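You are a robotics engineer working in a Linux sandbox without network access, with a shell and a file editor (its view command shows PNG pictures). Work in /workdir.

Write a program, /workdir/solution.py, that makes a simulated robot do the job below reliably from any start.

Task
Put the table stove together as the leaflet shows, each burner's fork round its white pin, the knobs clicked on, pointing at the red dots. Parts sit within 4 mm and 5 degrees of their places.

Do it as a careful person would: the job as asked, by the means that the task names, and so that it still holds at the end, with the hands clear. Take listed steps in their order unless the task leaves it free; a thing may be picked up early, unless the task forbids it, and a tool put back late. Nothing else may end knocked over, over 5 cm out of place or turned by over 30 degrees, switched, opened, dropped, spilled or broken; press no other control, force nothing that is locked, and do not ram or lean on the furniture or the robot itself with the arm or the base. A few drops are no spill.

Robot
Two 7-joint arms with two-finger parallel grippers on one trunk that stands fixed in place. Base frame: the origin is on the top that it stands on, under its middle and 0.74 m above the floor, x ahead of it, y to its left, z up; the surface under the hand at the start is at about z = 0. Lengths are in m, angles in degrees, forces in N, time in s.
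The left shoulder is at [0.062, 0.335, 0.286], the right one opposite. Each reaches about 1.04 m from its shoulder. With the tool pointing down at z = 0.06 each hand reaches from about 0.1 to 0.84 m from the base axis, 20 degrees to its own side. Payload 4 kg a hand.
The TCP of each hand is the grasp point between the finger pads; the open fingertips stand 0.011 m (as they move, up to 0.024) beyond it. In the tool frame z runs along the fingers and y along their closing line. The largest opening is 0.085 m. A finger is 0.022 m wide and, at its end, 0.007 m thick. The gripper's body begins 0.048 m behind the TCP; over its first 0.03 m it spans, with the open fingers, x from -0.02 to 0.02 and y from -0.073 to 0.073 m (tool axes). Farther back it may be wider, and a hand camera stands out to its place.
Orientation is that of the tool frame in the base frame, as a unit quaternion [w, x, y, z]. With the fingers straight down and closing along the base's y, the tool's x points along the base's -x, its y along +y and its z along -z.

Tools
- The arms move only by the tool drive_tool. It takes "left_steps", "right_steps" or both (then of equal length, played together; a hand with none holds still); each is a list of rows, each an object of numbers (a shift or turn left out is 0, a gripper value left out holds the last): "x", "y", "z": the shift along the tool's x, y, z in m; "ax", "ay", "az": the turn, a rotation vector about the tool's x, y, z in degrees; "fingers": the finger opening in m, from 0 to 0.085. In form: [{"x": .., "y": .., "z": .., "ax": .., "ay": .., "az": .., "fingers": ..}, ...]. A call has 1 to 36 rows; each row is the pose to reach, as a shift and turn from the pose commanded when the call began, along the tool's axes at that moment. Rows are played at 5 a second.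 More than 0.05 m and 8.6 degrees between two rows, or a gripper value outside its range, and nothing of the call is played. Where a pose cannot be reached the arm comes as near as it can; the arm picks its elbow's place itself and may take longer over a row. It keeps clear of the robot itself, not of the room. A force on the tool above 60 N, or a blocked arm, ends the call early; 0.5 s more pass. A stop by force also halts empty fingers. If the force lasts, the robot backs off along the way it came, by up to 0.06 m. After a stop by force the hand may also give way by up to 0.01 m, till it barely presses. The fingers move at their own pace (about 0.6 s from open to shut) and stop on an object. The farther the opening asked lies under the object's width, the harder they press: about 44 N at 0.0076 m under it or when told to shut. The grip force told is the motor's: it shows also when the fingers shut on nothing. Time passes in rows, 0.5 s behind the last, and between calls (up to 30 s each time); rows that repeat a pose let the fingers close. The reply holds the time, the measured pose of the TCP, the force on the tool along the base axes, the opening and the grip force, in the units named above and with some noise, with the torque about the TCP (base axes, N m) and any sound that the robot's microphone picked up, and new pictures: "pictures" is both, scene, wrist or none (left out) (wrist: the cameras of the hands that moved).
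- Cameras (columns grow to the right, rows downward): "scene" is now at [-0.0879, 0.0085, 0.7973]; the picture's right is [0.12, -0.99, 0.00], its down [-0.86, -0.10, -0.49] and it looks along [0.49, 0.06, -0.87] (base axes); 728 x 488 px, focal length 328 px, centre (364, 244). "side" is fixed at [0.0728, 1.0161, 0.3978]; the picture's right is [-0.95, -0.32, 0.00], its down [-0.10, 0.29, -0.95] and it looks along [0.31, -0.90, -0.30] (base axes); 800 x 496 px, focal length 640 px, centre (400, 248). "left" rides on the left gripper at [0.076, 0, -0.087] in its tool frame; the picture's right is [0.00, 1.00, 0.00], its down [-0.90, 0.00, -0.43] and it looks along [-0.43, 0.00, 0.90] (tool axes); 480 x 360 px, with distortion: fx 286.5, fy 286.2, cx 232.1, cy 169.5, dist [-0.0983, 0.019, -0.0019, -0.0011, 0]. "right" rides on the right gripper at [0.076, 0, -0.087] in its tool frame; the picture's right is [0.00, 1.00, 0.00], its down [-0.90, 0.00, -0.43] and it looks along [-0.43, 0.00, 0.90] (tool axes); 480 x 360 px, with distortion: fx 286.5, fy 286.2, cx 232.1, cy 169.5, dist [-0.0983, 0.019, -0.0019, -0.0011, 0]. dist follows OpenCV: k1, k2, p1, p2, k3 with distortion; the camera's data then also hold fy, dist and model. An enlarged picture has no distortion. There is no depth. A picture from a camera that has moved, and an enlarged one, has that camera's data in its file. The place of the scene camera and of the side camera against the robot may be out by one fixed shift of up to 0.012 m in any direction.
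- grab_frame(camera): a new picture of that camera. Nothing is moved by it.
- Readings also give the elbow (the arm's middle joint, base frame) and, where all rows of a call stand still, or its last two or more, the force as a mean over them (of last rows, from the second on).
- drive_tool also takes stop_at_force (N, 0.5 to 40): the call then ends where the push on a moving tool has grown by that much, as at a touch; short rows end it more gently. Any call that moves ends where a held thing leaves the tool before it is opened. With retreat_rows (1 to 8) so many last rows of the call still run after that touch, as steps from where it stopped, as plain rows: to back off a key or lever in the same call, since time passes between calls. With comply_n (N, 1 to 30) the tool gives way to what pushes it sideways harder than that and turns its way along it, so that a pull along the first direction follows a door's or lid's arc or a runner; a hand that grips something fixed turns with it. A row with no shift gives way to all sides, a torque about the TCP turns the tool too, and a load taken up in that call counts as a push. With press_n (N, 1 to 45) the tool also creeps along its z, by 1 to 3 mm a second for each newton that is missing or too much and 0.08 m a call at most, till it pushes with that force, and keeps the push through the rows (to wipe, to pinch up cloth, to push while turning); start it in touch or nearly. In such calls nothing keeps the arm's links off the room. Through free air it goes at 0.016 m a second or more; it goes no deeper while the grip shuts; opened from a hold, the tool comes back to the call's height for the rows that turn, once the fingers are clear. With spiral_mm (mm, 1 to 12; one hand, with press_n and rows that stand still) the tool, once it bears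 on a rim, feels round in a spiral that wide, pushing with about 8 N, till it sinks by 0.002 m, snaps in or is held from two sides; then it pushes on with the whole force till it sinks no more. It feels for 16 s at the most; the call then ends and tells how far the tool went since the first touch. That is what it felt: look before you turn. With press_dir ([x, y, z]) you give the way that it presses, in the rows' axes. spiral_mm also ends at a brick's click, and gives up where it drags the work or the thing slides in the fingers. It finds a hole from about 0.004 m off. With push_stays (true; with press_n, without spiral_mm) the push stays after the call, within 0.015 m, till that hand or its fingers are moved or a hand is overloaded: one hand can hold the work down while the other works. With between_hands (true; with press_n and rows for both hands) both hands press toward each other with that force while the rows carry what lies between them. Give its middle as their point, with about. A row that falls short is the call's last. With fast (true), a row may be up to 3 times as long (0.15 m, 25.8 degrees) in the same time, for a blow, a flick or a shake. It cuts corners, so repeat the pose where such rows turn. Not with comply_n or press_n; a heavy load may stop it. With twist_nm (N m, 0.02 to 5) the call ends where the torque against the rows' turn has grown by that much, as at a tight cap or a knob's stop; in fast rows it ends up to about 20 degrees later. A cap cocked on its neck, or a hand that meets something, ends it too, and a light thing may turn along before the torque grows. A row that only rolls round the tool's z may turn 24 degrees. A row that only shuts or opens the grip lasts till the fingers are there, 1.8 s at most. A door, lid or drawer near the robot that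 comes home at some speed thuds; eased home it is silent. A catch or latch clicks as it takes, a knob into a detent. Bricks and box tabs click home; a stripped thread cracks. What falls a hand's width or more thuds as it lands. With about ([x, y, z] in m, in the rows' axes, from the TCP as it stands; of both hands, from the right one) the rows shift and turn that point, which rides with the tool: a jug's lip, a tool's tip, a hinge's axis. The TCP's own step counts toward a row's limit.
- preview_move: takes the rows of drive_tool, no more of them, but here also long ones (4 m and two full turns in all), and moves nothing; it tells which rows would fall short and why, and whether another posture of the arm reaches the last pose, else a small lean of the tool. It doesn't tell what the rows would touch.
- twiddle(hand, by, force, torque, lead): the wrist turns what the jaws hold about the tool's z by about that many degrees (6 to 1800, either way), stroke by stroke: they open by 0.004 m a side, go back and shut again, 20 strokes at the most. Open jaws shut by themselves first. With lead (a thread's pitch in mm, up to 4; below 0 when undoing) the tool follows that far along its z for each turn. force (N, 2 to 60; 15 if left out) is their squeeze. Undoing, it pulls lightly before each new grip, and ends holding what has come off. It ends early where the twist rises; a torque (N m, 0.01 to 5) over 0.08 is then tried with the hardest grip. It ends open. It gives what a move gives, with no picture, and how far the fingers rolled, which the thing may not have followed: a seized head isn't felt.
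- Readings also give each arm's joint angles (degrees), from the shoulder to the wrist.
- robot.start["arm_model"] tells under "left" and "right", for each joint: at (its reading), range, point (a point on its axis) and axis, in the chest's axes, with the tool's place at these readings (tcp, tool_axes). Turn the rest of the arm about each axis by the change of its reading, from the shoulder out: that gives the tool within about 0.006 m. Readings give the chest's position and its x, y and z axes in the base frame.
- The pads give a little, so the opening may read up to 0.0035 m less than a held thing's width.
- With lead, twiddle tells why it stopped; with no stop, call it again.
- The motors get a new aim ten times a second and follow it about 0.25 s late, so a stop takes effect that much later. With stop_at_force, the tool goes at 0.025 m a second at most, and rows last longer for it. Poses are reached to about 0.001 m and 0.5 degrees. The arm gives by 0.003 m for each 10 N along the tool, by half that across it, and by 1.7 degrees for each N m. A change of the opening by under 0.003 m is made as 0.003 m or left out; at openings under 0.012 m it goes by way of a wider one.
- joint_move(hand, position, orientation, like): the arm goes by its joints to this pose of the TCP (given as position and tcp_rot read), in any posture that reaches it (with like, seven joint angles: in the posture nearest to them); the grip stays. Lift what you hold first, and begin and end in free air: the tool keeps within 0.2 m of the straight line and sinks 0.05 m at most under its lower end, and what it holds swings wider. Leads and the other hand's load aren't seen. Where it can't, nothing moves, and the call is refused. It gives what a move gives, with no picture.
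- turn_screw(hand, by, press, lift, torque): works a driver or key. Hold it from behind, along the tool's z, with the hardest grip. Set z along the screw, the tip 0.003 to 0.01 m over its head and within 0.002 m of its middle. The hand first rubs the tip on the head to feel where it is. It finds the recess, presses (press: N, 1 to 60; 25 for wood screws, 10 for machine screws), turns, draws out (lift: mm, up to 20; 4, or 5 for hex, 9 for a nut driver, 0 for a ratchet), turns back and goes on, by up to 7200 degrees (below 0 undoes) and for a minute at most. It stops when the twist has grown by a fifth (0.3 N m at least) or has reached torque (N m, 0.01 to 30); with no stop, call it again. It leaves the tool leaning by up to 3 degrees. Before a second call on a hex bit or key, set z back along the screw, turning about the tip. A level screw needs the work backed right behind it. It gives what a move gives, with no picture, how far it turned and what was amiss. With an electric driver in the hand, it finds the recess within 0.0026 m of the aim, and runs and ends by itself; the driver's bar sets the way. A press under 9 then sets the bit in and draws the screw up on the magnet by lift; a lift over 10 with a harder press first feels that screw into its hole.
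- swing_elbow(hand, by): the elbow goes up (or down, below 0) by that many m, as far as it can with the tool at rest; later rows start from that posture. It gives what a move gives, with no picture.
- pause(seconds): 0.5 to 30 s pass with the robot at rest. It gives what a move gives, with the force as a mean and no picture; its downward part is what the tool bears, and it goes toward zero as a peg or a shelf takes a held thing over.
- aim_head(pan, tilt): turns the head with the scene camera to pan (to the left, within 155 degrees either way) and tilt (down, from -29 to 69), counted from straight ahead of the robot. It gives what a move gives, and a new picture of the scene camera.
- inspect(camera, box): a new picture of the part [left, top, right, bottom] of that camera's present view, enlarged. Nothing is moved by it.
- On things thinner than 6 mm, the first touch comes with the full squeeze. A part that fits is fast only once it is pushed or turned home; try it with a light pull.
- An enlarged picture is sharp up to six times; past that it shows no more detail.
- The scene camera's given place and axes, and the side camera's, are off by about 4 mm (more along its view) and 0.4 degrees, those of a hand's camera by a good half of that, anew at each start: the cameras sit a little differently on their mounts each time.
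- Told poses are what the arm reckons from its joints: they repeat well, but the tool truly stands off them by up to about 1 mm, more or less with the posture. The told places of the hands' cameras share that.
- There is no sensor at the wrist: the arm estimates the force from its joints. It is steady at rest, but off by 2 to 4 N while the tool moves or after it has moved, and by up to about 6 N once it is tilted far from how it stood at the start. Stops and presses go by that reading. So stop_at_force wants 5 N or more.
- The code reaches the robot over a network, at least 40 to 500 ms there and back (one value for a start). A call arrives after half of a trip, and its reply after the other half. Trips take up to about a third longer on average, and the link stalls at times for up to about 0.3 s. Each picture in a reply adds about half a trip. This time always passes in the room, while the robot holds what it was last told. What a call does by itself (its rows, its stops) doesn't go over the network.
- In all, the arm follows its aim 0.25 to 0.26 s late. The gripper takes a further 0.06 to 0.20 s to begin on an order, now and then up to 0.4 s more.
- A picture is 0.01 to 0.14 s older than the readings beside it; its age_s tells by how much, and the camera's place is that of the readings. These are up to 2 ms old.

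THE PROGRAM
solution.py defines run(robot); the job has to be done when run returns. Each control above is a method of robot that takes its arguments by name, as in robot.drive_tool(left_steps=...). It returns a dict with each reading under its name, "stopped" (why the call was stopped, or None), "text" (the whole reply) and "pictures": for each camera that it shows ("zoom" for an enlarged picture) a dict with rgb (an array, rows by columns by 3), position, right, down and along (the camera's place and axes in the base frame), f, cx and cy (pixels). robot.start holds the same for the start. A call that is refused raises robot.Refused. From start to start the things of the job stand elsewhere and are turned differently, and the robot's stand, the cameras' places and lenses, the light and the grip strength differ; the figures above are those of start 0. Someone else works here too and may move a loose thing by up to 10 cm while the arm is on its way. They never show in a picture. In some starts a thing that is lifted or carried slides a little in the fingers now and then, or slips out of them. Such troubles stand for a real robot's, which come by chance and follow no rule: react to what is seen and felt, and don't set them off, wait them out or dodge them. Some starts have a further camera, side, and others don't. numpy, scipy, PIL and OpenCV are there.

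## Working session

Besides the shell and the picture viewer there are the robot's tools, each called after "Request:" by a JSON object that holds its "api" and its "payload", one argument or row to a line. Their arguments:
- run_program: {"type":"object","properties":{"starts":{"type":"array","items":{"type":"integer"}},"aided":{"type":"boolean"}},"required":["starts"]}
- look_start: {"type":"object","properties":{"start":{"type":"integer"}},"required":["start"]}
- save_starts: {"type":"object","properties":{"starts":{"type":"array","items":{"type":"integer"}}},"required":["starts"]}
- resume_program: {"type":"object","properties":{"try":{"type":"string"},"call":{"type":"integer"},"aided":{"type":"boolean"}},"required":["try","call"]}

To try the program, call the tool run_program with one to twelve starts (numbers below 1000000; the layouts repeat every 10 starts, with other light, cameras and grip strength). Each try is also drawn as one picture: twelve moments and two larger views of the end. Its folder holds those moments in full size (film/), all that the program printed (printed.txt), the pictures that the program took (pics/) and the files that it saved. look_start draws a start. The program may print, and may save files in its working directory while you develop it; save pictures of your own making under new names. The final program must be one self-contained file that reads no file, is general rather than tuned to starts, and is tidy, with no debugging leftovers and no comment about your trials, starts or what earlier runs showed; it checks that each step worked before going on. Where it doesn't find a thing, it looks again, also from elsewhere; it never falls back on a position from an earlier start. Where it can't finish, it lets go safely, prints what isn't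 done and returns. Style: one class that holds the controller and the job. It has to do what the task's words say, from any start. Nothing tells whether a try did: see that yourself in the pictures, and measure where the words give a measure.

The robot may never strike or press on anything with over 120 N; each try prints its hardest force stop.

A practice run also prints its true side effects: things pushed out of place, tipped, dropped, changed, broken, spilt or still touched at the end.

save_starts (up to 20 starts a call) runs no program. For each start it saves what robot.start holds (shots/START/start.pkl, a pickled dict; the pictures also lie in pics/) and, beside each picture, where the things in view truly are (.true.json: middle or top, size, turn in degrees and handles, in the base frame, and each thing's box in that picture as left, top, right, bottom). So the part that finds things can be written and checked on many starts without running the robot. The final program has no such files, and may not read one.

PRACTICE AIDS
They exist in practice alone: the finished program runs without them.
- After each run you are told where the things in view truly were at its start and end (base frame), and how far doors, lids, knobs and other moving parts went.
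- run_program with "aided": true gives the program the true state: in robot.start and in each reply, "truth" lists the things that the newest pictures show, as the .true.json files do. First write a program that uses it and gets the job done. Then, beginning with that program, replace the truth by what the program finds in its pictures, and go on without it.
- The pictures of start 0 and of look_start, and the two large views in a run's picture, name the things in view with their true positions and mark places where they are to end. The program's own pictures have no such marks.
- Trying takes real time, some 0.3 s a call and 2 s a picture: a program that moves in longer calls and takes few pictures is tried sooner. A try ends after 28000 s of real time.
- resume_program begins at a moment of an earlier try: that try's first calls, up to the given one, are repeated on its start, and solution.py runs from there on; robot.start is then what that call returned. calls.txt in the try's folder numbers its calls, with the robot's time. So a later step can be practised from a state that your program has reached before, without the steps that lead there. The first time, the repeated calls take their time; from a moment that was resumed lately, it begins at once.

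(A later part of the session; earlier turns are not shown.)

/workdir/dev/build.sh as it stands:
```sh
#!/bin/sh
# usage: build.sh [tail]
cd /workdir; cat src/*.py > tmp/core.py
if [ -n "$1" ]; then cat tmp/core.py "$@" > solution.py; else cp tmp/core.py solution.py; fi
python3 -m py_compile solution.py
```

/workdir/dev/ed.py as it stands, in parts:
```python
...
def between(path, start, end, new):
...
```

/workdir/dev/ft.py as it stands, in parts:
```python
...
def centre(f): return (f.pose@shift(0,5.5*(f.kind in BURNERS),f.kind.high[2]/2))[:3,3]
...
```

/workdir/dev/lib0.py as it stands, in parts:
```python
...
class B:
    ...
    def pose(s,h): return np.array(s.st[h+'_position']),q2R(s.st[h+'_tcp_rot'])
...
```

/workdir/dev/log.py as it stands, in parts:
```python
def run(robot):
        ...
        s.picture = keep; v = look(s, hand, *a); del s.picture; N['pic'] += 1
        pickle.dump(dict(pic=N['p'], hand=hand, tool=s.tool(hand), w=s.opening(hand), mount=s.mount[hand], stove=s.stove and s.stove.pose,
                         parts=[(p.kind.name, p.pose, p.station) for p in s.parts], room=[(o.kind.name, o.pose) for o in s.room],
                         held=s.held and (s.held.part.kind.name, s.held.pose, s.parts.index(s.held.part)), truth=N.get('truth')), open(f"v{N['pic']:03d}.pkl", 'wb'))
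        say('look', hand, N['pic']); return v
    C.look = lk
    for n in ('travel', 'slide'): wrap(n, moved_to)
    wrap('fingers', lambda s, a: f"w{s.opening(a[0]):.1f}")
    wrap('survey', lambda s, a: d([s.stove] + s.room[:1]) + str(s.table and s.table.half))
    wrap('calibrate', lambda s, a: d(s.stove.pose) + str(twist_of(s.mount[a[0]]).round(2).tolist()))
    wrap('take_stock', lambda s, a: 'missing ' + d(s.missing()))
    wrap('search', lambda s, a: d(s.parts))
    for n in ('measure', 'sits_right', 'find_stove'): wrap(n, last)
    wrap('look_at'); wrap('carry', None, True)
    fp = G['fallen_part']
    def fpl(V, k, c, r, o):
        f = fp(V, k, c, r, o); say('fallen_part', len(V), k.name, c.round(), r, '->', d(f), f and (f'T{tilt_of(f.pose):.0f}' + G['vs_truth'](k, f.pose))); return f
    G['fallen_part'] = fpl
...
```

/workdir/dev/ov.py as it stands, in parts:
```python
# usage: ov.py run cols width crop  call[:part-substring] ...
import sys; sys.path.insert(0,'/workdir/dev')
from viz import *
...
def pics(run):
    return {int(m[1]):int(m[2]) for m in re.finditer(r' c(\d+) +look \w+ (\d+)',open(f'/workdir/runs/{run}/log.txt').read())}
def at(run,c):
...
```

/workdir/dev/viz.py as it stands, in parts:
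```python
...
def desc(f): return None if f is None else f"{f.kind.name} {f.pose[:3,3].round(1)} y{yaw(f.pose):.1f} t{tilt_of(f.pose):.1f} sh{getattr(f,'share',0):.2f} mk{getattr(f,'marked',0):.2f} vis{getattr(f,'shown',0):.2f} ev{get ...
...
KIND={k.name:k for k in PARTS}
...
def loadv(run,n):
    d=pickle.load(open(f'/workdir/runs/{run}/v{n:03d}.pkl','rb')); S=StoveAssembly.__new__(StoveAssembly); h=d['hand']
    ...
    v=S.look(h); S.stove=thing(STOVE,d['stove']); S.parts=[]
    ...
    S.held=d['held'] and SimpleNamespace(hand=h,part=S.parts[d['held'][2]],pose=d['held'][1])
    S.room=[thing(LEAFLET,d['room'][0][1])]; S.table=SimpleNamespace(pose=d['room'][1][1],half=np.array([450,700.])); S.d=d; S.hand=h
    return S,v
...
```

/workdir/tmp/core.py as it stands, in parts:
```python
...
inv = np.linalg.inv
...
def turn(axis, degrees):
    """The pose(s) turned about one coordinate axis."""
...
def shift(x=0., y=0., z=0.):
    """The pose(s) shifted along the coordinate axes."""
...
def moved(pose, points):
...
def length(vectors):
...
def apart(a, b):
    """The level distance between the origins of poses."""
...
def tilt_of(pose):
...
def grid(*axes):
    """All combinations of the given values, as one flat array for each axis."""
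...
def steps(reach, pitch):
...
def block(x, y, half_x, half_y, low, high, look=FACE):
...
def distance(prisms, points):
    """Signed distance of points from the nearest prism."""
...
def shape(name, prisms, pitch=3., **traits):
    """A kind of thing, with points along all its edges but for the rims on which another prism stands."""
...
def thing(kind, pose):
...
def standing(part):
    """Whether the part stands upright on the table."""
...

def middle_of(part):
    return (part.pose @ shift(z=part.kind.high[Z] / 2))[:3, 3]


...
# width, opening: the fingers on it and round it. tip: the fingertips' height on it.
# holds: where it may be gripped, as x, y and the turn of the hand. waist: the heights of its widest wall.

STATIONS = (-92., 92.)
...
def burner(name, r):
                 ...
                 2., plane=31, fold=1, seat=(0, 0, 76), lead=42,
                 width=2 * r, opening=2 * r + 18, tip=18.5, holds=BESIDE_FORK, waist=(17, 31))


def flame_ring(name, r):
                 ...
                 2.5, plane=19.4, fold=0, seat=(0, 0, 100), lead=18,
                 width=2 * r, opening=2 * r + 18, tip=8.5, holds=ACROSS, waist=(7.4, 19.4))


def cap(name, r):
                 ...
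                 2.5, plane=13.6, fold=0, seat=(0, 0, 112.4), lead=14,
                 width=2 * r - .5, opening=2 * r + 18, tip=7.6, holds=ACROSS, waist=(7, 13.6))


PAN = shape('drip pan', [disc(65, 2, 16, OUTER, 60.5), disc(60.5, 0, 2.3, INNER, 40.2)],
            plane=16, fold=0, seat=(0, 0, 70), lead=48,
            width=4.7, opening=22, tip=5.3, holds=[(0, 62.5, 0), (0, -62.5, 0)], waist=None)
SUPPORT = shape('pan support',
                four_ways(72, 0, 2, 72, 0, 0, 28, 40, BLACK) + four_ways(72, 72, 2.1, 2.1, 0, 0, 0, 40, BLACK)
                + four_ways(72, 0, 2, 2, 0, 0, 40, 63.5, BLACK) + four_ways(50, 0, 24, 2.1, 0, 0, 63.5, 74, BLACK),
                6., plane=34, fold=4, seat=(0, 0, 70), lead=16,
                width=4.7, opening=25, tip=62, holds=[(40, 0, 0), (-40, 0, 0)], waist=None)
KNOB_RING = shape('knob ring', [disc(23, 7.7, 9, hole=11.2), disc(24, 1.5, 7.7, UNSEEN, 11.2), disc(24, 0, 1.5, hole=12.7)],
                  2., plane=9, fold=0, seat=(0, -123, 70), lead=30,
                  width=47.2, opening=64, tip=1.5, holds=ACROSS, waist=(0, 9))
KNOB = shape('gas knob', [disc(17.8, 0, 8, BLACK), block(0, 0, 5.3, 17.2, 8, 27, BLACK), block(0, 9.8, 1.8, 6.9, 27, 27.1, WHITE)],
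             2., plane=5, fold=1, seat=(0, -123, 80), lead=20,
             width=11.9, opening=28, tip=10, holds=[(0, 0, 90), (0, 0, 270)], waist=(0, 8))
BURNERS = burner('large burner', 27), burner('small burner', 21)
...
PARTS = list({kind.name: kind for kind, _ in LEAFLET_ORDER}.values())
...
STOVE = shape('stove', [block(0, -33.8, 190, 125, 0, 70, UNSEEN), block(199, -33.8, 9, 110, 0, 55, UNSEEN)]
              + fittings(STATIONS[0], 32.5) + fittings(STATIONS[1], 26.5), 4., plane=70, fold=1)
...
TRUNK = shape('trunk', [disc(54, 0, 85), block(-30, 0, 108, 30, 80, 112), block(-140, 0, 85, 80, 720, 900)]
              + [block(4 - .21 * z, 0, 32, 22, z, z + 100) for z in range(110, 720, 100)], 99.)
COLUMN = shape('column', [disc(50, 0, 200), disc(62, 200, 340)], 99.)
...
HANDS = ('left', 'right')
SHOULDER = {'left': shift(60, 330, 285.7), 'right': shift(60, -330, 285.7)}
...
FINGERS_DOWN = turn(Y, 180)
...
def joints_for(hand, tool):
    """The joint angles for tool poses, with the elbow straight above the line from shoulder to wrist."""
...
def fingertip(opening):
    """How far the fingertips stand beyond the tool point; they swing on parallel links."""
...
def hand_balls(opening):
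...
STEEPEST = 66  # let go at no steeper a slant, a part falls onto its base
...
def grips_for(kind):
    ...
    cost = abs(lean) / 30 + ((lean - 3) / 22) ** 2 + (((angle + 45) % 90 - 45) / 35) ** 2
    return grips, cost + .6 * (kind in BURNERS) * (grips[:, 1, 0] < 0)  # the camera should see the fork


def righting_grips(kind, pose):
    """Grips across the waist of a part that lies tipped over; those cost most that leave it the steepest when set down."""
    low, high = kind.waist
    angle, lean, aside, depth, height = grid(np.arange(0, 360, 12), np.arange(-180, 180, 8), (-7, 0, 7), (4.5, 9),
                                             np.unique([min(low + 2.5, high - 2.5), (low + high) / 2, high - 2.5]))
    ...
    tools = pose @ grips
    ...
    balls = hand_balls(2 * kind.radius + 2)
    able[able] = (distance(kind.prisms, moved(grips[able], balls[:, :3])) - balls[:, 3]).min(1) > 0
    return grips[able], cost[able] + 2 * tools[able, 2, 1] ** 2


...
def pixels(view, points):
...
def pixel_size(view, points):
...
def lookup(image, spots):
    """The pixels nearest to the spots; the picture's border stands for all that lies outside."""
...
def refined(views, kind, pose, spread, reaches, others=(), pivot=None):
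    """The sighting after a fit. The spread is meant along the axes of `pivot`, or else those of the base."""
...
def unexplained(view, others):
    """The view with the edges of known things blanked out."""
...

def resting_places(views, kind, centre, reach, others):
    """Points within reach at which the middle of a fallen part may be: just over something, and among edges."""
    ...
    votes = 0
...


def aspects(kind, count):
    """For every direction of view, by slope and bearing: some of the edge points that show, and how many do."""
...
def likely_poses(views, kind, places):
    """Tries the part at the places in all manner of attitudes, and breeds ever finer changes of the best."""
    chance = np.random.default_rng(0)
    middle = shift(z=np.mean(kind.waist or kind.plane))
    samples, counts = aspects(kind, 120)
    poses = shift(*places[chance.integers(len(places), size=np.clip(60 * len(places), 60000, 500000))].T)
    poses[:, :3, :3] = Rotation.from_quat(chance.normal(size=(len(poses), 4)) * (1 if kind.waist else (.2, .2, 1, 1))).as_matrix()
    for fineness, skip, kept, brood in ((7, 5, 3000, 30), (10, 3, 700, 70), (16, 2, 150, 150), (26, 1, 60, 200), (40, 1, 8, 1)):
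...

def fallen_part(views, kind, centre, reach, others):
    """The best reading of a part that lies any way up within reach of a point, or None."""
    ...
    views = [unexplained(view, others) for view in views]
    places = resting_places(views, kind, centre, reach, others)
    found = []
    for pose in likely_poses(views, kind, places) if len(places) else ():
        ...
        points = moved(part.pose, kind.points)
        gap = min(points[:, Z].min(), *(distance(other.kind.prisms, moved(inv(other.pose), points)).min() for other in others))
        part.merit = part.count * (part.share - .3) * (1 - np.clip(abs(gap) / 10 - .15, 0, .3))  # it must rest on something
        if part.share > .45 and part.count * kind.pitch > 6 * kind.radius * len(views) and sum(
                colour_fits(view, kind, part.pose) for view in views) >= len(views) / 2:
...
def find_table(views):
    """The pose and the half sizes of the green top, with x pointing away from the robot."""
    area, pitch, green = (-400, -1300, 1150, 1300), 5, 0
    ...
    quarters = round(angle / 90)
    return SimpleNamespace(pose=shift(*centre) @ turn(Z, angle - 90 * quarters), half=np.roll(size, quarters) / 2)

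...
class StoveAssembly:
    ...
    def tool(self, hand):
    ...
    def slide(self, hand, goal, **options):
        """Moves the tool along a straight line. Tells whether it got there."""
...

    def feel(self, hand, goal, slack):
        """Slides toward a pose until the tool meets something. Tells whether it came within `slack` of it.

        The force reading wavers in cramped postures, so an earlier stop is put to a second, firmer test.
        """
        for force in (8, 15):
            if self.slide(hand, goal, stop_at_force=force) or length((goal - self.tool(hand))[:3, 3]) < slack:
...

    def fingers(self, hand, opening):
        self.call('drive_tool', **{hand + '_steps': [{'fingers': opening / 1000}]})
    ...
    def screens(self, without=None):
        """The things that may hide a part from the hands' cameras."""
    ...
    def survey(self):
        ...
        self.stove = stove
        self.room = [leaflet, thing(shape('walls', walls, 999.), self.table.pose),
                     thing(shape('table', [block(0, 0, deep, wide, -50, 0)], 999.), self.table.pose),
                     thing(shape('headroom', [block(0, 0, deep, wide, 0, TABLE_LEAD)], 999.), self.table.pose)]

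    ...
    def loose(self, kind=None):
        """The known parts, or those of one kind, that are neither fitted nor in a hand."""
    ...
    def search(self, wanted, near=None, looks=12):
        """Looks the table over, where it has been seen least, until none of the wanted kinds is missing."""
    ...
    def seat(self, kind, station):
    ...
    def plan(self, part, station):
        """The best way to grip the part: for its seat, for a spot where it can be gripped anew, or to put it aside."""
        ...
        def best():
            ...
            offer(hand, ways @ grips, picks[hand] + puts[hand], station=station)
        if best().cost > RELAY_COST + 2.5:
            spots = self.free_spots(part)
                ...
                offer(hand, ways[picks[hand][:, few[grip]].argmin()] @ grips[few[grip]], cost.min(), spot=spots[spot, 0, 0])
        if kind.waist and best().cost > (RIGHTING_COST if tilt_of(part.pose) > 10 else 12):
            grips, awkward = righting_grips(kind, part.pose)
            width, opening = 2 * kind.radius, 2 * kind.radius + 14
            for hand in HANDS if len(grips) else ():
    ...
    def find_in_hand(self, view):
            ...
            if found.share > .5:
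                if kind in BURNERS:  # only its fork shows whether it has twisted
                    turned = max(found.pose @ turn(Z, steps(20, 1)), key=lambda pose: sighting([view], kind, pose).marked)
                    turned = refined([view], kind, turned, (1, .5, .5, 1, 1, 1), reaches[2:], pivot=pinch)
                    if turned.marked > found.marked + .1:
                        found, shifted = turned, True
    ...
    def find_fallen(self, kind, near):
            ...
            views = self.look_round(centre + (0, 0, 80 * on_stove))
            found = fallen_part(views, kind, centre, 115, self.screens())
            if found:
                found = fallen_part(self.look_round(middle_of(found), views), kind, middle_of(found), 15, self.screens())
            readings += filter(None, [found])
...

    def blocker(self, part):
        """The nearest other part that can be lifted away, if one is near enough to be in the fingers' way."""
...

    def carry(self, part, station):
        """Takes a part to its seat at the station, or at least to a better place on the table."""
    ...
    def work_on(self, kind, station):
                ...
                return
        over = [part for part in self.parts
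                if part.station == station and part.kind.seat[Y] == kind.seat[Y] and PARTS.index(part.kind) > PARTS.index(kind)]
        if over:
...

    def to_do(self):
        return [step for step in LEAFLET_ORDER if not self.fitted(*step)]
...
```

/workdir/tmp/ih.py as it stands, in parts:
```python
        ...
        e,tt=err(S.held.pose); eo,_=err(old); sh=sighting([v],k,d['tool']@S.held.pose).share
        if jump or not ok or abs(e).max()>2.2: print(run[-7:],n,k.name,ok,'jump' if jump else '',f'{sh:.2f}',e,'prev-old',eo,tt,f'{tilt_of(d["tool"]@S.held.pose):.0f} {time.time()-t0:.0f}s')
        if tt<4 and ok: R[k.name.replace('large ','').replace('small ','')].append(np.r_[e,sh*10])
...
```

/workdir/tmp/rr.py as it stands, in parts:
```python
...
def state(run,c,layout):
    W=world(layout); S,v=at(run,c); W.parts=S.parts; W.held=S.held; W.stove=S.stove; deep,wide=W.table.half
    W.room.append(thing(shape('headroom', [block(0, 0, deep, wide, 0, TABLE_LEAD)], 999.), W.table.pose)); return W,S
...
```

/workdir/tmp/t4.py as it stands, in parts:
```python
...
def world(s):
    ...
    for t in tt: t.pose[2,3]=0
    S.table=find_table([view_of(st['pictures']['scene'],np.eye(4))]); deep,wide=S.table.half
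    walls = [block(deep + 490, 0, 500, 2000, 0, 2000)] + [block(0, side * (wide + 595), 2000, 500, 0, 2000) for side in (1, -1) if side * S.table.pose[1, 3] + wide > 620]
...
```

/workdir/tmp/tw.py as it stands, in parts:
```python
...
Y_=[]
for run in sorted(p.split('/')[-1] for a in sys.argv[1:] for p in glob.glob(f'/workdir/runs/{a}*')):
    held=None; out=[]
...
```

View /workdir/tmp/a.png

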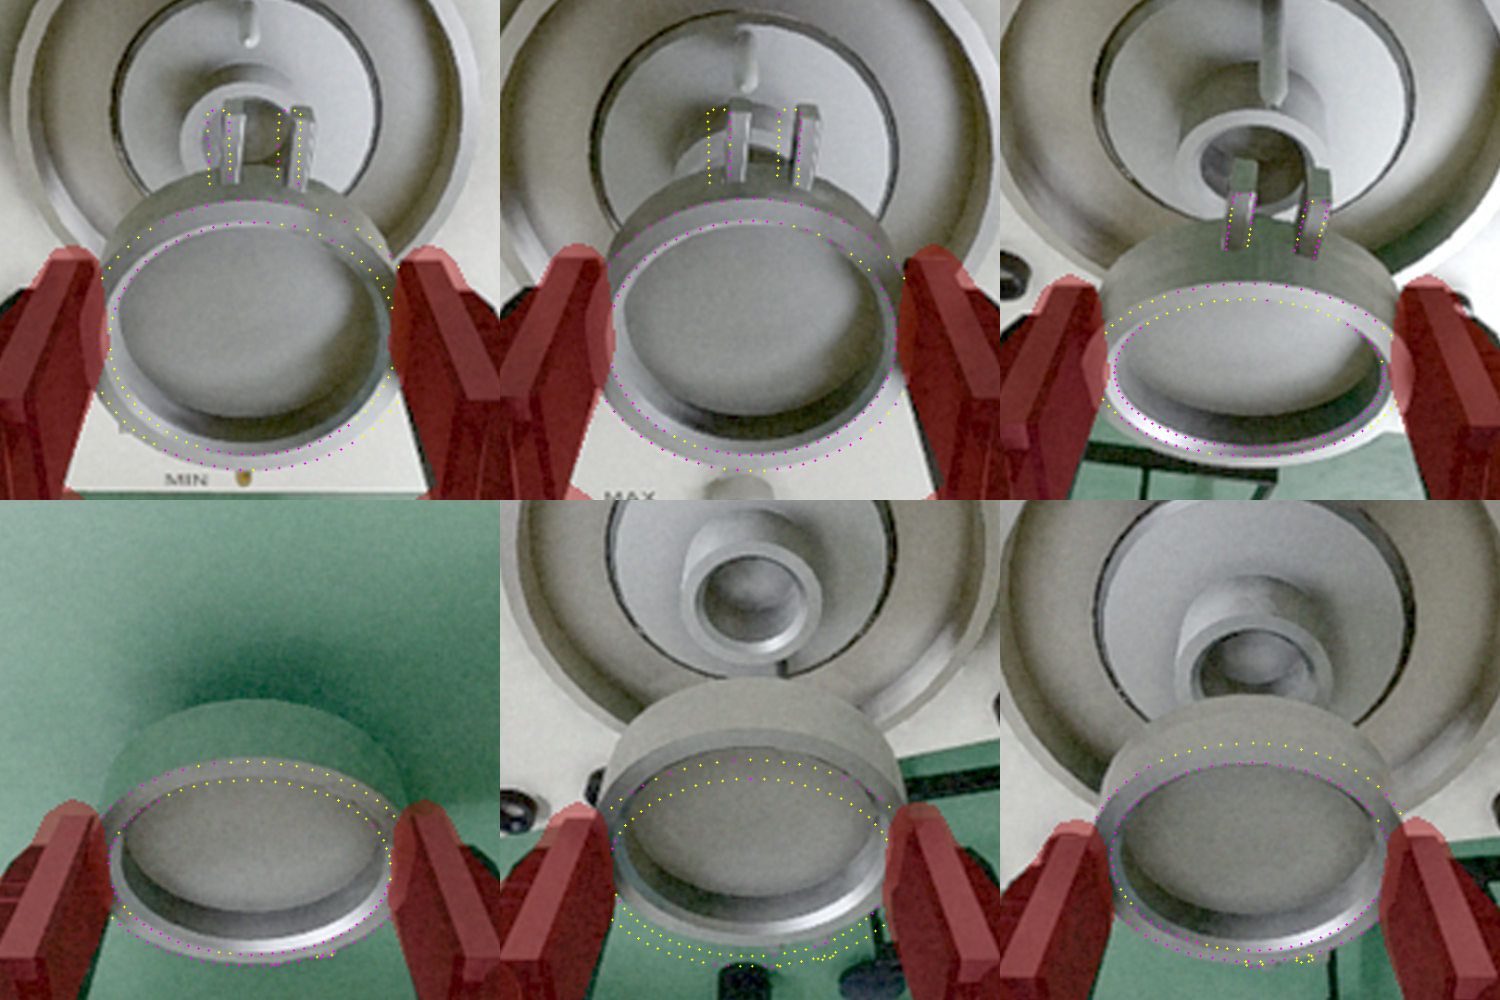

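```bash
cd /workdir; cat > tmp/e.py <<'E'
import sys; sys.path.insert(0,'dev'); from ed import *
sub(D,"                if kind in BURNERS:  # only its fork shows whether it has twisted","                if kind in BURNERS and held.pose[X, Y] > .3:  # only a fork on the camera's side shows a twist")
sub(D,"if turned.marked > found.marked + .1:","if turned.marked > max(found.marked + .1, .5):")
sub(A,"cost + .6 * (kind in BURNERS)","cost + 1.2 * (kind in BURNERS)")
between(C,'''    def feel(self''','''    def fingers(self''','''    def feel(self, hand, goal, slack):
        """Slides toward a pose until the tool meets something. Tells whether it came within `slack` of it."""
        cramped = joints_for(hand, goal)[3] > 135  # the force reading wavers when the arm is folded up
        return self.slide(hand, goal, stop_at_force=17 if cramped else 8) or length((goal - self.tool(hand))[:3, 3]) < slack

''')
# fallen parts rest on the table, the stove or other parts
between(B,'''def resting_places(''','''def aspects(''','''def resting_places(views, kind, centre, reach, bearers):
    """Points within reach at which the middle of a fallen part may be: just over one of the bearers, and among edges."""
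    pitch = kind.radius / 4.5
    places = np.transpose(grid(centre[X] + steps(reach, pitch), centre[Y] + steps(reach, pitch), np.arange(4, 185, pitch)))
    gap = np.full(len(places), np.inf)
    for bearer in bearers:
        local = moved(inv(bearer.pose), places)
        near = np.maximum(bearer.kind.low - local, local - bearer.kind.high).max(1) < kind.radius + 8
        gap[near] = np.minimum(gap[near], distance(bearer.kind.prisms, local[near]))
    places = places[(gap > -1) & (gap < min(kind.radius + 8, 50)) & (length(places[:, :2] - centre[:2]) < reach)]
    votes = 0
    for view in views:
        size = int(2.2 * kind.radius / pixel_size(view, centre[None])[0])
        votes += lookup(cv2.blur(length(view.field), (size, size)) * size, pixels(view, places)) > 3.5
    return places[votes >= 2]


''')
sub(B,"def fallen_part(views, kind, centre, reach, others):","def fallen_part(views, kind, centre, reach, others, table):")
sub(B,"    places = resting_places(views, kind, centre, reach, others)\n","    bearers = [table] + [other for other in others if other.kind is STOVE or other.kind in PARTS]\n    places = resting_places(views, kind, centre, reach, bearers)\n")
sub(B,'''        gap = min(points[:, Z].min(), *(distance(other.kind.prisms, moved(inv(other.pose), points)).min() for other in others))
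        part.merit = part.count * (part.share - .3) * (1 - np.clip(abs(gap) / 10 - .15, 0, .3))  # it must rest on something
        if part.share > .45 and''','''        gap = abs(min(distance(bearer.kind.prisms, moved(inv(bearer.pose), points)).min() for bearer in bearers))
        part.merit = part.count * (part.share - .3) * (1 - np.clip(gap / 10 - .15, 0, .3))
        if gap < 7 and part.share > .45 and''')
sub(B,'''    """The pose and the half sizes of the green top, with x pointing away from the robot."""''','''    """The green top, with x pointing away from the robot, or None."""''')
sub(B,'''    return SimpleNamespace(pose=shift(*centre) @ turn(Z, angle - 90 * quarters), half=np.roll(size, quarters) / 2)''','''    half = np.roll(size, quarters) / 2
    return thing(shape('table', [block(0, 0, *half, -50, 0)], 999., half=half), shift(*centre) @ turn(Z, angle - 90 * quarters))''')
for p in (B,C,D):
    s=open(p).read(); open(p,'w').write(s.replace('table.half','table.kind.half'))
sub(C,'''        self.room = [leaflet, thing(shape('walls', walls, 999.), self.table.pose),
                     thing(shape('table', [block(0, 0, deep, wide, -50, 0)], 999.), self.table.pose),
''','''        self.room = [leaflet, self.table, thing(shape('walls', walls, 999.), self.table.pose),
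''')
sub(D,"centre, 115, self.screens())","centre, 115, self.screens(), self.table)")
sub(D,"middle_of(found), 15, self.screens())","middle_of(found), 15, self.screens(), self.table)")
# lifting clear, blockers
sub(A,'''def middle_of(part):''','''def lies_under(part, other):
    """Whether the part would take the other one along if it were lifted."""
    if apart(part.pose, other.pose) > 220:
        return False
    path = moved(inv(other.pose) @ shift(z=np.arange(6, 90, 3)) @ part.pose, part.kind.points[::3])
    return distance(other.kind.prisms, path).min() < -1.2


def middle_of(part):''')
between(D,'''    def blocker(self''','''    def carry(self''','''    def on_top_of(self, kind, station):
        """The fitted parts that follow this kind in the same pile, the topmost first."""
        pile = [part for part in self.parts if part.station == station and part.kind.seat[Y] == kind.seat[Y]]
        return sorted((part for part in pile if PARTS.index(part.kind) > PARTS.index(kind)), key=lambda part: -PARTS.index(part.kind))

    def blocker(self, part, station):
        """The part that has to be lifted away before this one can be, or None."""
        movable = [other for other in self.parts if other is not part and (
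            other.station is None or (other.kind not in (PAN, KNOB) and not self.on_top_of(other.kind, other.station)))]
        for other in movable:
            if not standing(part) and lies_under(part, other):
                return other
        if np.isfinite(self.plan(part, station).cost):
            return None
        everything, self.parts = self.parts, [part]
        hopeless = not np.isfinite(self.plan(part, station).cost)
        self.parts = everything
        gaps = [distance(other.kind.prisms, moved(inv(other.pose), middle_of(part)[None]))[0] for other in movable]
        if hopeless or min(gaps, default=np.inf) > part.kind.radius + 90:
            raise RuntimeError(f'the {part.kind.name} lies out of reach')
        return movable[np.argmin(gaps)]

''')
between(D,'''        over = [part for part in self.parts
''','''    def to_do(self''','''        for part in self.on_top_of(kind, station):
            return self.carry(part, None)
        part = min(self.loose(kind), key=lambda part: self.plan(part, station).cost)
        for _ in range(5):
            blocker = self.blocker(part, station)
            self.carry(*(blocker, None) if blocker else (part, station))
            if not blocker or part not in self.parts:
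                return

''')
E
python3 tmp/e.py; sed -i 's/s.table.half/s.table.kind.half/' dev/log.py dev/drop.py; sed -i 's/def fpl(V, k, c, r, o):/def fpl(V, k, c, r, o, t):/; s/f = fp(V, k, c, r, o);/f = fp(V, k, c, r, o, t);/' dev/log.py; sed -i 's/S.table.half/S.table.kind.half/; s/W.table.half/W.table.kind.half/' tmp/t4.py tmp/rr.py; sed -i "s/S.table=SimpleNamespace(pose=d\['room'\]\[1\]\[1\],half=np.array(\[450,700.\]))/S.table=thing(shape('table',[block(0,0,450,700,-50,0)],999.,half=np.array([450,700.])),d['room'][1][1])/" dev/viz.py; dev/build.sh; grep -n "half" src/*.py | cut -c1-150 | grep table
```

```text
src/b_see.py:416:    return thing(shape('table', [block(0, 0, *half, -50, 0)], 999., half=half), shift(*centre) @ turn(Z, angle - 90 * quarters))
src/b_see.py:422:    x, y = grid(steps(table.kind.half[0] - 150, 8), steps(table.kind.half[1] - 200, 8))
src/c_ctl.py:179:            corners = moved(self.table.pose, np.array([(*self.table.kind.half * signs, 0) for signs in itertools.product((1, -1), rep
src/c_ctl.py:190:        deep, wide = self.table.kind.half
src/c_ctl.py:267:        x, y = grid(*[steps(half - margin - pitch / 2, pitch) for half in self.table.kind.half])
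```

```bash
cd /workdir; cat > tmp/e.py <<'E'
import sys; sys.path.insert(0,'dev'); from ed import *
sub(A,"# holds: where it may be gripped, as x, y and the turn of the hand. waist: the heights of its widest wall.",
"""# holds: where it may be gripped, as x, y and the turn of the hand.
# waist: where it may be gripped from any side, as lowest and highest z, distance from its axis and width.""")
sub(A,"waist=(17, 31))","waist=(17, 31, 0, 2 * r))")
sub(A,"waist=(7.4, 19.4))","waist=(7.4, 19.4, 0, 2 * r))")
sub(A,"waist=(7, 13.6))","waist=(7, 13.6, 0, 2 * r))")
sub(A,"holds=[(0, 62.5, 0), (0, -62.5, 0)], waist=None)","holds=[(0, 62.5, 0), (0, -62.5, 0)], waist=(0, 6, 52.6, 24.8))")
sub(A,"holds=[(40, 0, 0), (-40, 0, 0)], waist=None)","holds=[(40, 0, 0), (-40, 0, 0)], waist=(28, 40, 72, 4.7))")
sub(A,"waist=(0, 9))","waist=(0, 9, 0, 48))")
sub(A,"waist=(0, 8))","waist=(0, 8, 0, 35.6))")
between(A,'''    low, high = kind.waist
''','''    able[able]''','''    low, high, off_axis, width = kind.waist
    angle, side, lean, aside, depth, height = grid(
        np.arange(0, 360, 90 if kind is SUPPORT else 12), np.unique([-off_axis, off_axis]), np.arange(-180, 180, 8),
        (-7, 0, 7), (4.5, 9), np.unique([low + 2.5, (low + high) / 2, high - 2.5]))
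    grips = turn(Z, angle) @ shift(0, side, height) @ FINGERS_DOWN @ turn(Y, lean) @ shift(aside, 0, depth - fingertip(width))
    left_over = np.maximum(np.maximum(lean - 76, -46 - lean), 0)
    cost = (left_over / 10 + 4 * (left_over > STEEPEST) + (lean / 60) ** 2
            + abs(aside) / 14 + (9 - depth) / 9 + abs(height - (low + high) / 2) / 8)
    tools = pose @ grips
    able = (tools[:, 2, 2] < -.2) & (abs(tools[:, 2, 1]) < .55)
    balls = hand_balls(width + 2)
''')
sub(B,"middle = shift(z=np.mean(kind.waist or kind.plane))","middle = shift(z=np.mean(kind.waist[:2]))")
sub(B,"np.clip(60 * len(places), 60000, 500000))].T)","np.clip(60 * len(places), 4000 * int(kind.radius), 500000))].T)")
sub(B,"Rotation.from_quat(chance.normal(size=(len(poses), 4)) * (1 if kind.waist else (.2, .2, 1, 1)))","Rotation.from_quat(chance.normal(size=(len(poses), 4)))")
sub(C,"if kind.waist and best().cost >","if best().cost >")
sub(C,"width, opening = 2 * kind.radius, 2 * kind.radius + 14","width, opening = kind.waist[3], kind.waist[3] + 14")
E
python3 tmp/e.py; dev/build.sh; cat > dev/rf.py <<'E'
# replays fallen_part calls of runs: rf.py RUNPREFIX kindsubstring
import sys; sys.path.insert(0,'/workdir/dev')
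from ov import *
for run in sorted(p.split('/')[-1] for a in sys.argv[2:] for p in glob.glob(f'/workdir/runs/{a}*')):
    looks=[]
    for l in open(f'/workdir/runs/{run}/log.txt'):
        m=re.search(r' look \w+ (\d+)',l)
        if m: looks.append(int(m[1]))
        m=re.search(r'c(\d+) +fallen_part (\d) ([a-z ]+) \[([^\]]*)\] (\d+) -> (.*)',l)
        if not m or not re.search(sys.argv[1],m[3]) or m[5]!='115' or int(m[2])<2: continue
        L=[loadv(run,n) for n in looks[-int(m[2]):]]; S=L[-1][0]; k=KIND[m[3]]; c=np.array(m[4].split(),float)
        T=[t for t in S.d['truth'] or [] if t['name']==k.name]
        near=[t for t in T if length(1000*np.array(t['centre'][:2])-c[:2])<125 and not any(p.kind is k and length(middle_of(p)-1000*np.array(t['centre']))<12 for p in S.parts)]
        if not near and m[6].startswith('None'): continue
        others=[S.stove]+S.room+S.parts+[thing(TRUNK,np.eye(4))]+[thing(COLUMN,shift(*SHOULDER[h][:2,3])) for h in HANDS]
        t0=time.time(); f=fallen_part([v for _,v in L],k,c,115,others,S.table)
        e=f and near and f"e{length((f.pose@shift(0,5.5*(k in BURNERS),k.high[2]/2))[:3,3]-1000*np.array(near[0]['centre'])):.1f}"
        print(run[-11:],m[1],k.name,'true',near and (near[0]['tilt'],round(near[0]['centre'][2]*1000)),'| now',f and f'T{tilt_of(f.pose):.0f} s{f.share:.2f}',e,'| was',re.sub(r'.*>|n\d+|E.*','',m[6]),f'{time.time()-t0:.0f}s',flush=True)
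E
OMP_NUM_THREADS=1 python3 dev/rf.py 'pan' 020 015_start24 > tmp/o1 2>&1 & OMP_NUM_THREADS=1 python3 dev/rf.py 'knob|flame' 020_start6[034]; wait; cat tmp/o1
```

```text
020_start60 469 knob ring true (0, 149) | now T0 s0.73 e1.2 | was s0.72 T0  29s
020_start60 564 gas knob true (122, 12) | now T122 s0.77 e1.3 | was s0.77 T122  19s
020_start60 657 gas knob true (0, 14) | now T0 s0.91 e0.6 | was s0.91 T0  30s
020_start60 708 gas knob true (120, 88) | now None None | was None None 30s
020_start60 783 gas knob true (120, 88) | now T99 s0.51 e6.5 | was s0.50 T85  27s
020_start60 813 gas knob true (120, 88) | now T122 s0.81 e1.1 | was s0.62 T26  27s
020_start63 677 small flame ring true [] | now None None | was s0.53 T148  20s
020_start63 1182 small flame ring true (0, -730) | now None None | was None None 21s
020_start63 1275 small flame ring true [] | now T84 s0.61 [] | was s0.54 T78  25s
020_start63 1321 small flame ring true [] | now None None | was s0.62 T110  19s
020_start64 350 large flame ring true (11, 83) | now T11 s0.88 e1.9 | was s0.88 T11  27s
020_start64 689 knob ring true (171, 90) | now T171 s0.81 e0.7 | was s0.81 T171  28s
020_start64 786 knob ring true (180, 5) | now T180 s0.69 e1.5 | was s0.69 T180  28s
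020_start64 829 knob ring true (180, 5) | now None None | was None None 27s
020_start64 889 knob ring true [] | now T48 s0.52 [] | was s0.52 T48  27s
020_start64 919 knob ring true (180, 5) | now None None | was None None 26s
020_start64 1088 knob ring true [] | now T53 s0.46 [] | was s0.48 T53  25s
020_start64 1152 knob ring true [] | now T85 s0.48 [] | was s0.46 T83  26s
020_start60 117 drip pan true (0, 8) | now T0 s0.81 e0.7 | was s0.80 T0  23s
020_start61 333 pan support true [] | now None None | was s0.77 T180  25s
020_start61 447 pan support true (0, 37) | now T0 s0.96 e0.6 | was s0.96 T0  27s
020_start61 666 pan support true (0, 107) | now T0 s0.92 e0.8 | was s0.93 T0  25s
020_start61 822 pan support true (0, 107) | now T0 s0.87 e1.1 | was s0.87 T0  25s
020_start62 513 pan support true (37, 74) | now T37 s0.94 e0.6 | was s0.93 T37  26s
020_start63 98 drip pan true (0, 8) | now T0 s0.76 e0.5 | was s0.76 T0  22s
020_start63 163 drip pan true (42, 48) | now None None | was s0.73 T41  22s
020_start64 67 drip pan true (15, 90) | now T15 s0.78 e0.8 | was s0.78 T15  23s
020_start64 600 pan support true (0, 37) | now T0 s0.92 e0.9 | was s0.92 T0  26s
020_start65 465 pan support true (0, 37) | now None None | was s0.45 T7  27s
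```

```bash
cd /workdir; cat > tmp/e.py <<'E'
import sys; sys.path.insert(0,'dev'); from ed import *
sub(B,'''    poses[:, :3, :3] = Rotation.from_quat(chance.normal(size=(len(poses), 4))).as_matrix()
''','''    attitudes = chance.normal(size=(len(poses), 4))
    attitudes[::2 if kind.radius > 60 else 6, :2] *= .25  # a good share of the tries is nearly level
    poses[:, :3, :3] = Rotation.from_quat(attitudes).as_matrix()
''')
E
python3 tmp/e.py; dev/build.sh; OMP_NUM_THREADS=1 python3 dev/rf.py 'pan' 020_start63 020_start61 > tmp/o1 2>&1 & OMP_NUM_THREADS=1 python3 dev/rf.py 'pan' 020_start65 020_start62; wait; cat tmp/o1; OMP_NUM_THREADS=1 python3 dev/ov.py 020_start 3 600 0 63@153 63@158 63@163 65@455 65@460 65@465
```

```text
020_start62 513 pan support true (37, 74) | now T37 s0.94 e0.6 | was s0.93 T37  27s
020_start65 465 pan support true (0, 37) | now None None | was s0.45 T7  27s
020_start61 333 pan support true [] | now T180 s0.63 [] | was s0.77 T180  26s
020_start61 447 pan support true (0, 37) | now T0 s0.96 e0.6 | was s0.96 T0  29s
020_start61 666 pan support true (0, 107) | now T0 s0.93 e0.7 | was s0.93 T0  28s
020_start61 822 pan support true (0, 107) | now T0 s0.87 e1.1 | was s0.87 T0  32s
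020_start63 98 drip pan true (0, 8) | now T0 s0.76 e0.5 | was s0.76 T0  33s
020_start63 163 drip pan true (42, 48) | now None None | was s0.73 T41  29s
```

View /workdir/tmp/a.png

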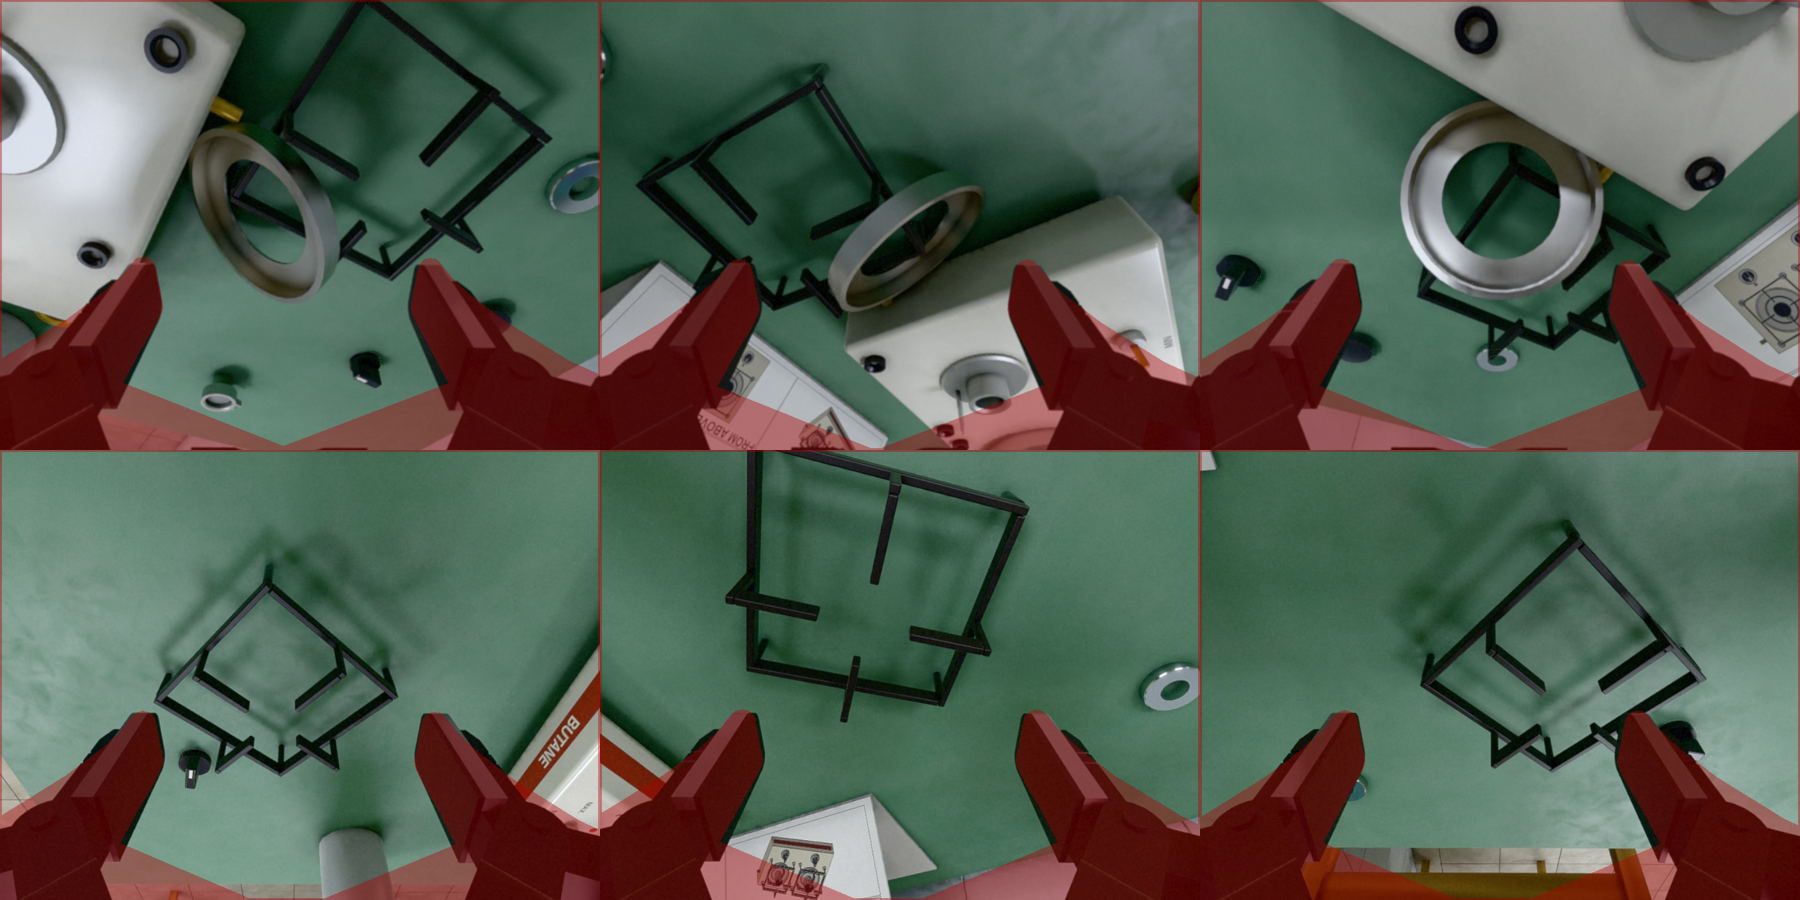

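```bash
cd /workdir; cat > tmp/fp.py <<'E'
import sys; sys.path.insert(0,'/workdir/dev')
from ov import *
import core
for run,cs,k,c in (('020_start65',(455,460,465),SUPPORT,None),('020_start63',(153,158,163),PAN,None)):
    L=[at(run,x) for x in cs]; S=L[-1][0]; V=[v for _,v in L]
    l=[l for l in open(f'/workdir/runs/{run}/log.txt') if f'c{cs[-1]} ' in l and 'fallen_part' in l][0]; c=np.array(re.search(r'\[([^\]]*)\]',l)[1].split(),float)
    t=min((t for t in S.d['truth'] if t['name']==k.name),key=lambda t:length(1000*np.array(t['centre'])-c)); P=1000*np.array(t['centre']); print(P,t['yaw'],c)
    others=[S.stove]+S.room+S.parts; U=[unexplained(v,others) for v in V]; B=[S.table,S.stove]+S.parts
    pl=resting_places(U,k,c,115,B); print(len(pl),length(pl-P).min())
    lk=core.likeness; n=[0]; acc=[0]
    def spy(view,kind,poses,*a):
        r=lk(view,kind,poses,*a); n[0]+=1; acc[0]=acc[0]+r
        if n[0]%3==0:
            s=acc[0]; acc[0]=0; o=np.argsort(-s); e=length((poses@shift(z=k.high[2]/2))[o,:3,3]-P); ok=(e<12)&(abs(tilt_of(poses[o])-t['tilt'])<12)
            print(' stage',len(poses),'top',s[o[0]].round(1),poses[o[0],:3,3],tilt_of(poses[o[0]]).round(),'true rank',ok.argmax(),s[o][ok.argmax()].round(1),ok.sum())
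        return r
    core.likeness=spy; R=likely_poses(U,k,pl); core.likeness=lk
    for p in R[:16:2]:
        f=refined(U,k,p,(3,3,3,6,6,6),(4,2.5,1.5,1),others); pts=moved(f.pose,k.points); print('  ',desc(f),f.count,min(distance(b.kind.prisms,moved(inv(b.pose),pts)).min() for b in B).round(1))
E
OMP_NUM_THREADS=1 python3 tmp/fp.py
```

```text
[375. 431.  37.] -43.0 [427. 417.   0.]
435 3.584534682338682
 stage 296000 top 23.9 [378.1 430.1   3.1] 6.0 true rank 0 23.9 56
 stage 81120 top 20.9 [378.1 430.1   3.1] 6.0 true rank 0 20.9 15
 stage 49000 top 24.1 [373.1 429.6   2.5] 2.0 true rank 0 24.1 93
 stage 22500 top 23.3 [377.9 430.   -0.9] 1.0 true rank 0 23.3 592
 stage 12000 top 24.8 [375.5 430.9  -0.5] 1.0 true rank 0 24.8 1035
   pan support [375.6 431.    0.6] y-133.2 t0.1 sh0.94 mk0.00 vis1.00 ev2328 791 0.5
   pan support [371.8 432.7  -5. ] y-134.0 t2.5 sh0.35 mk0.00 vis1.00 ev-455 773 -9.5
   pan support [380.7 428.2   7.9] y-133.6 t2.8 sh0.38 mk0.00 vis1.00 ev-340 817 3.2
   pan support [384.6 420.  -21.7] y47.4 t17.8 sh0.24 mk0.00 vis1.00 ev-948 760 -19.3
   pan support [375.9 430.9  68.5] y46.9 t179.8 sh0.51 mk0.00 vis1.00 ev287 865 -5.8
   pan support [371.8 430.   61.2] y46.2 t177.1 sh0.27 mk0.00 vis1.00 ev-942 880 -16.4
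   pan support [378.  429.4  75.9] y46.6 t177.5 sh0.32 mk0.00 vis1.00 ev-682 875 -1.1
   pan support [369.1 435.1  42.6] y-133.1 t161.8 sh0.23 mk0.00 vis1.00 ev-1069 827 -24.5
[ 383. -499.   48.] 2.0 [ 387. -523.    0.]
1323 6.351824856869555
 stage 260000 top 18.0 [ 388.1 -495.7   45. ] 40.0 true rank 0 18.0 92
 stage 90000 top 20.0 [ 386.6 -501.5   47. ] 43.0 true rank 0 20.0 160
 stage 49000 top 19.3 [ 381.7 -502.8   47.7] 37.0 true rank 0 19.3 610
 stage 22500 top 18.8 [ 383.  -502.4   45.8] 39.0 true rank 0 18.8 1900
 stage 12000 top 17.3 [ 383.9 -504.    41.7] 41.0 true rank 0 17.3 2742
   drip pan [ 384.6 -503.2   43.3] y-80.1 t41.5 sh0.73 mk0.00 vis0.76 ev346 419 -8.9
   drip pan [ 383.6 -501.8   45.3] y32.8 t138.3 sh0.57 mk0.00 vis0.73 ev159 431 -9.9
   drip pan [ 384.6 -503.1   43. ] y-175.6 t41.4 sh0.72 mk0.00 vis0.74 ev343 424 -8.8
   drip pan [ 383.8 -503.1   46.4] y-124.6 t153.7 sh0.39 mk0.00 vis0.71 ev-90 467 -8.6
   drip pan [ 383.6 -501.7   45.3] y98.7 t138.3 sh0.57 mk0.00 vis0.74 ev161 434 -9.8
   drip pan [ 384.6 -503.2   43.2] y-144.7 t41.4 sh0.72 mk0.00 vis0.71 ev341 416 -9.0
   drip pan [ 383.6 -501.7   45. ] y3.6 t138.3 sh0.57 mk0.00 vis0.71 ev155 425 -10.1
   drip pan [ 385.2 -504.7   43.1] y54.5 t30.9 sh0.40 mk0.00 vis0.71 ev-76 485 -8.9
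```

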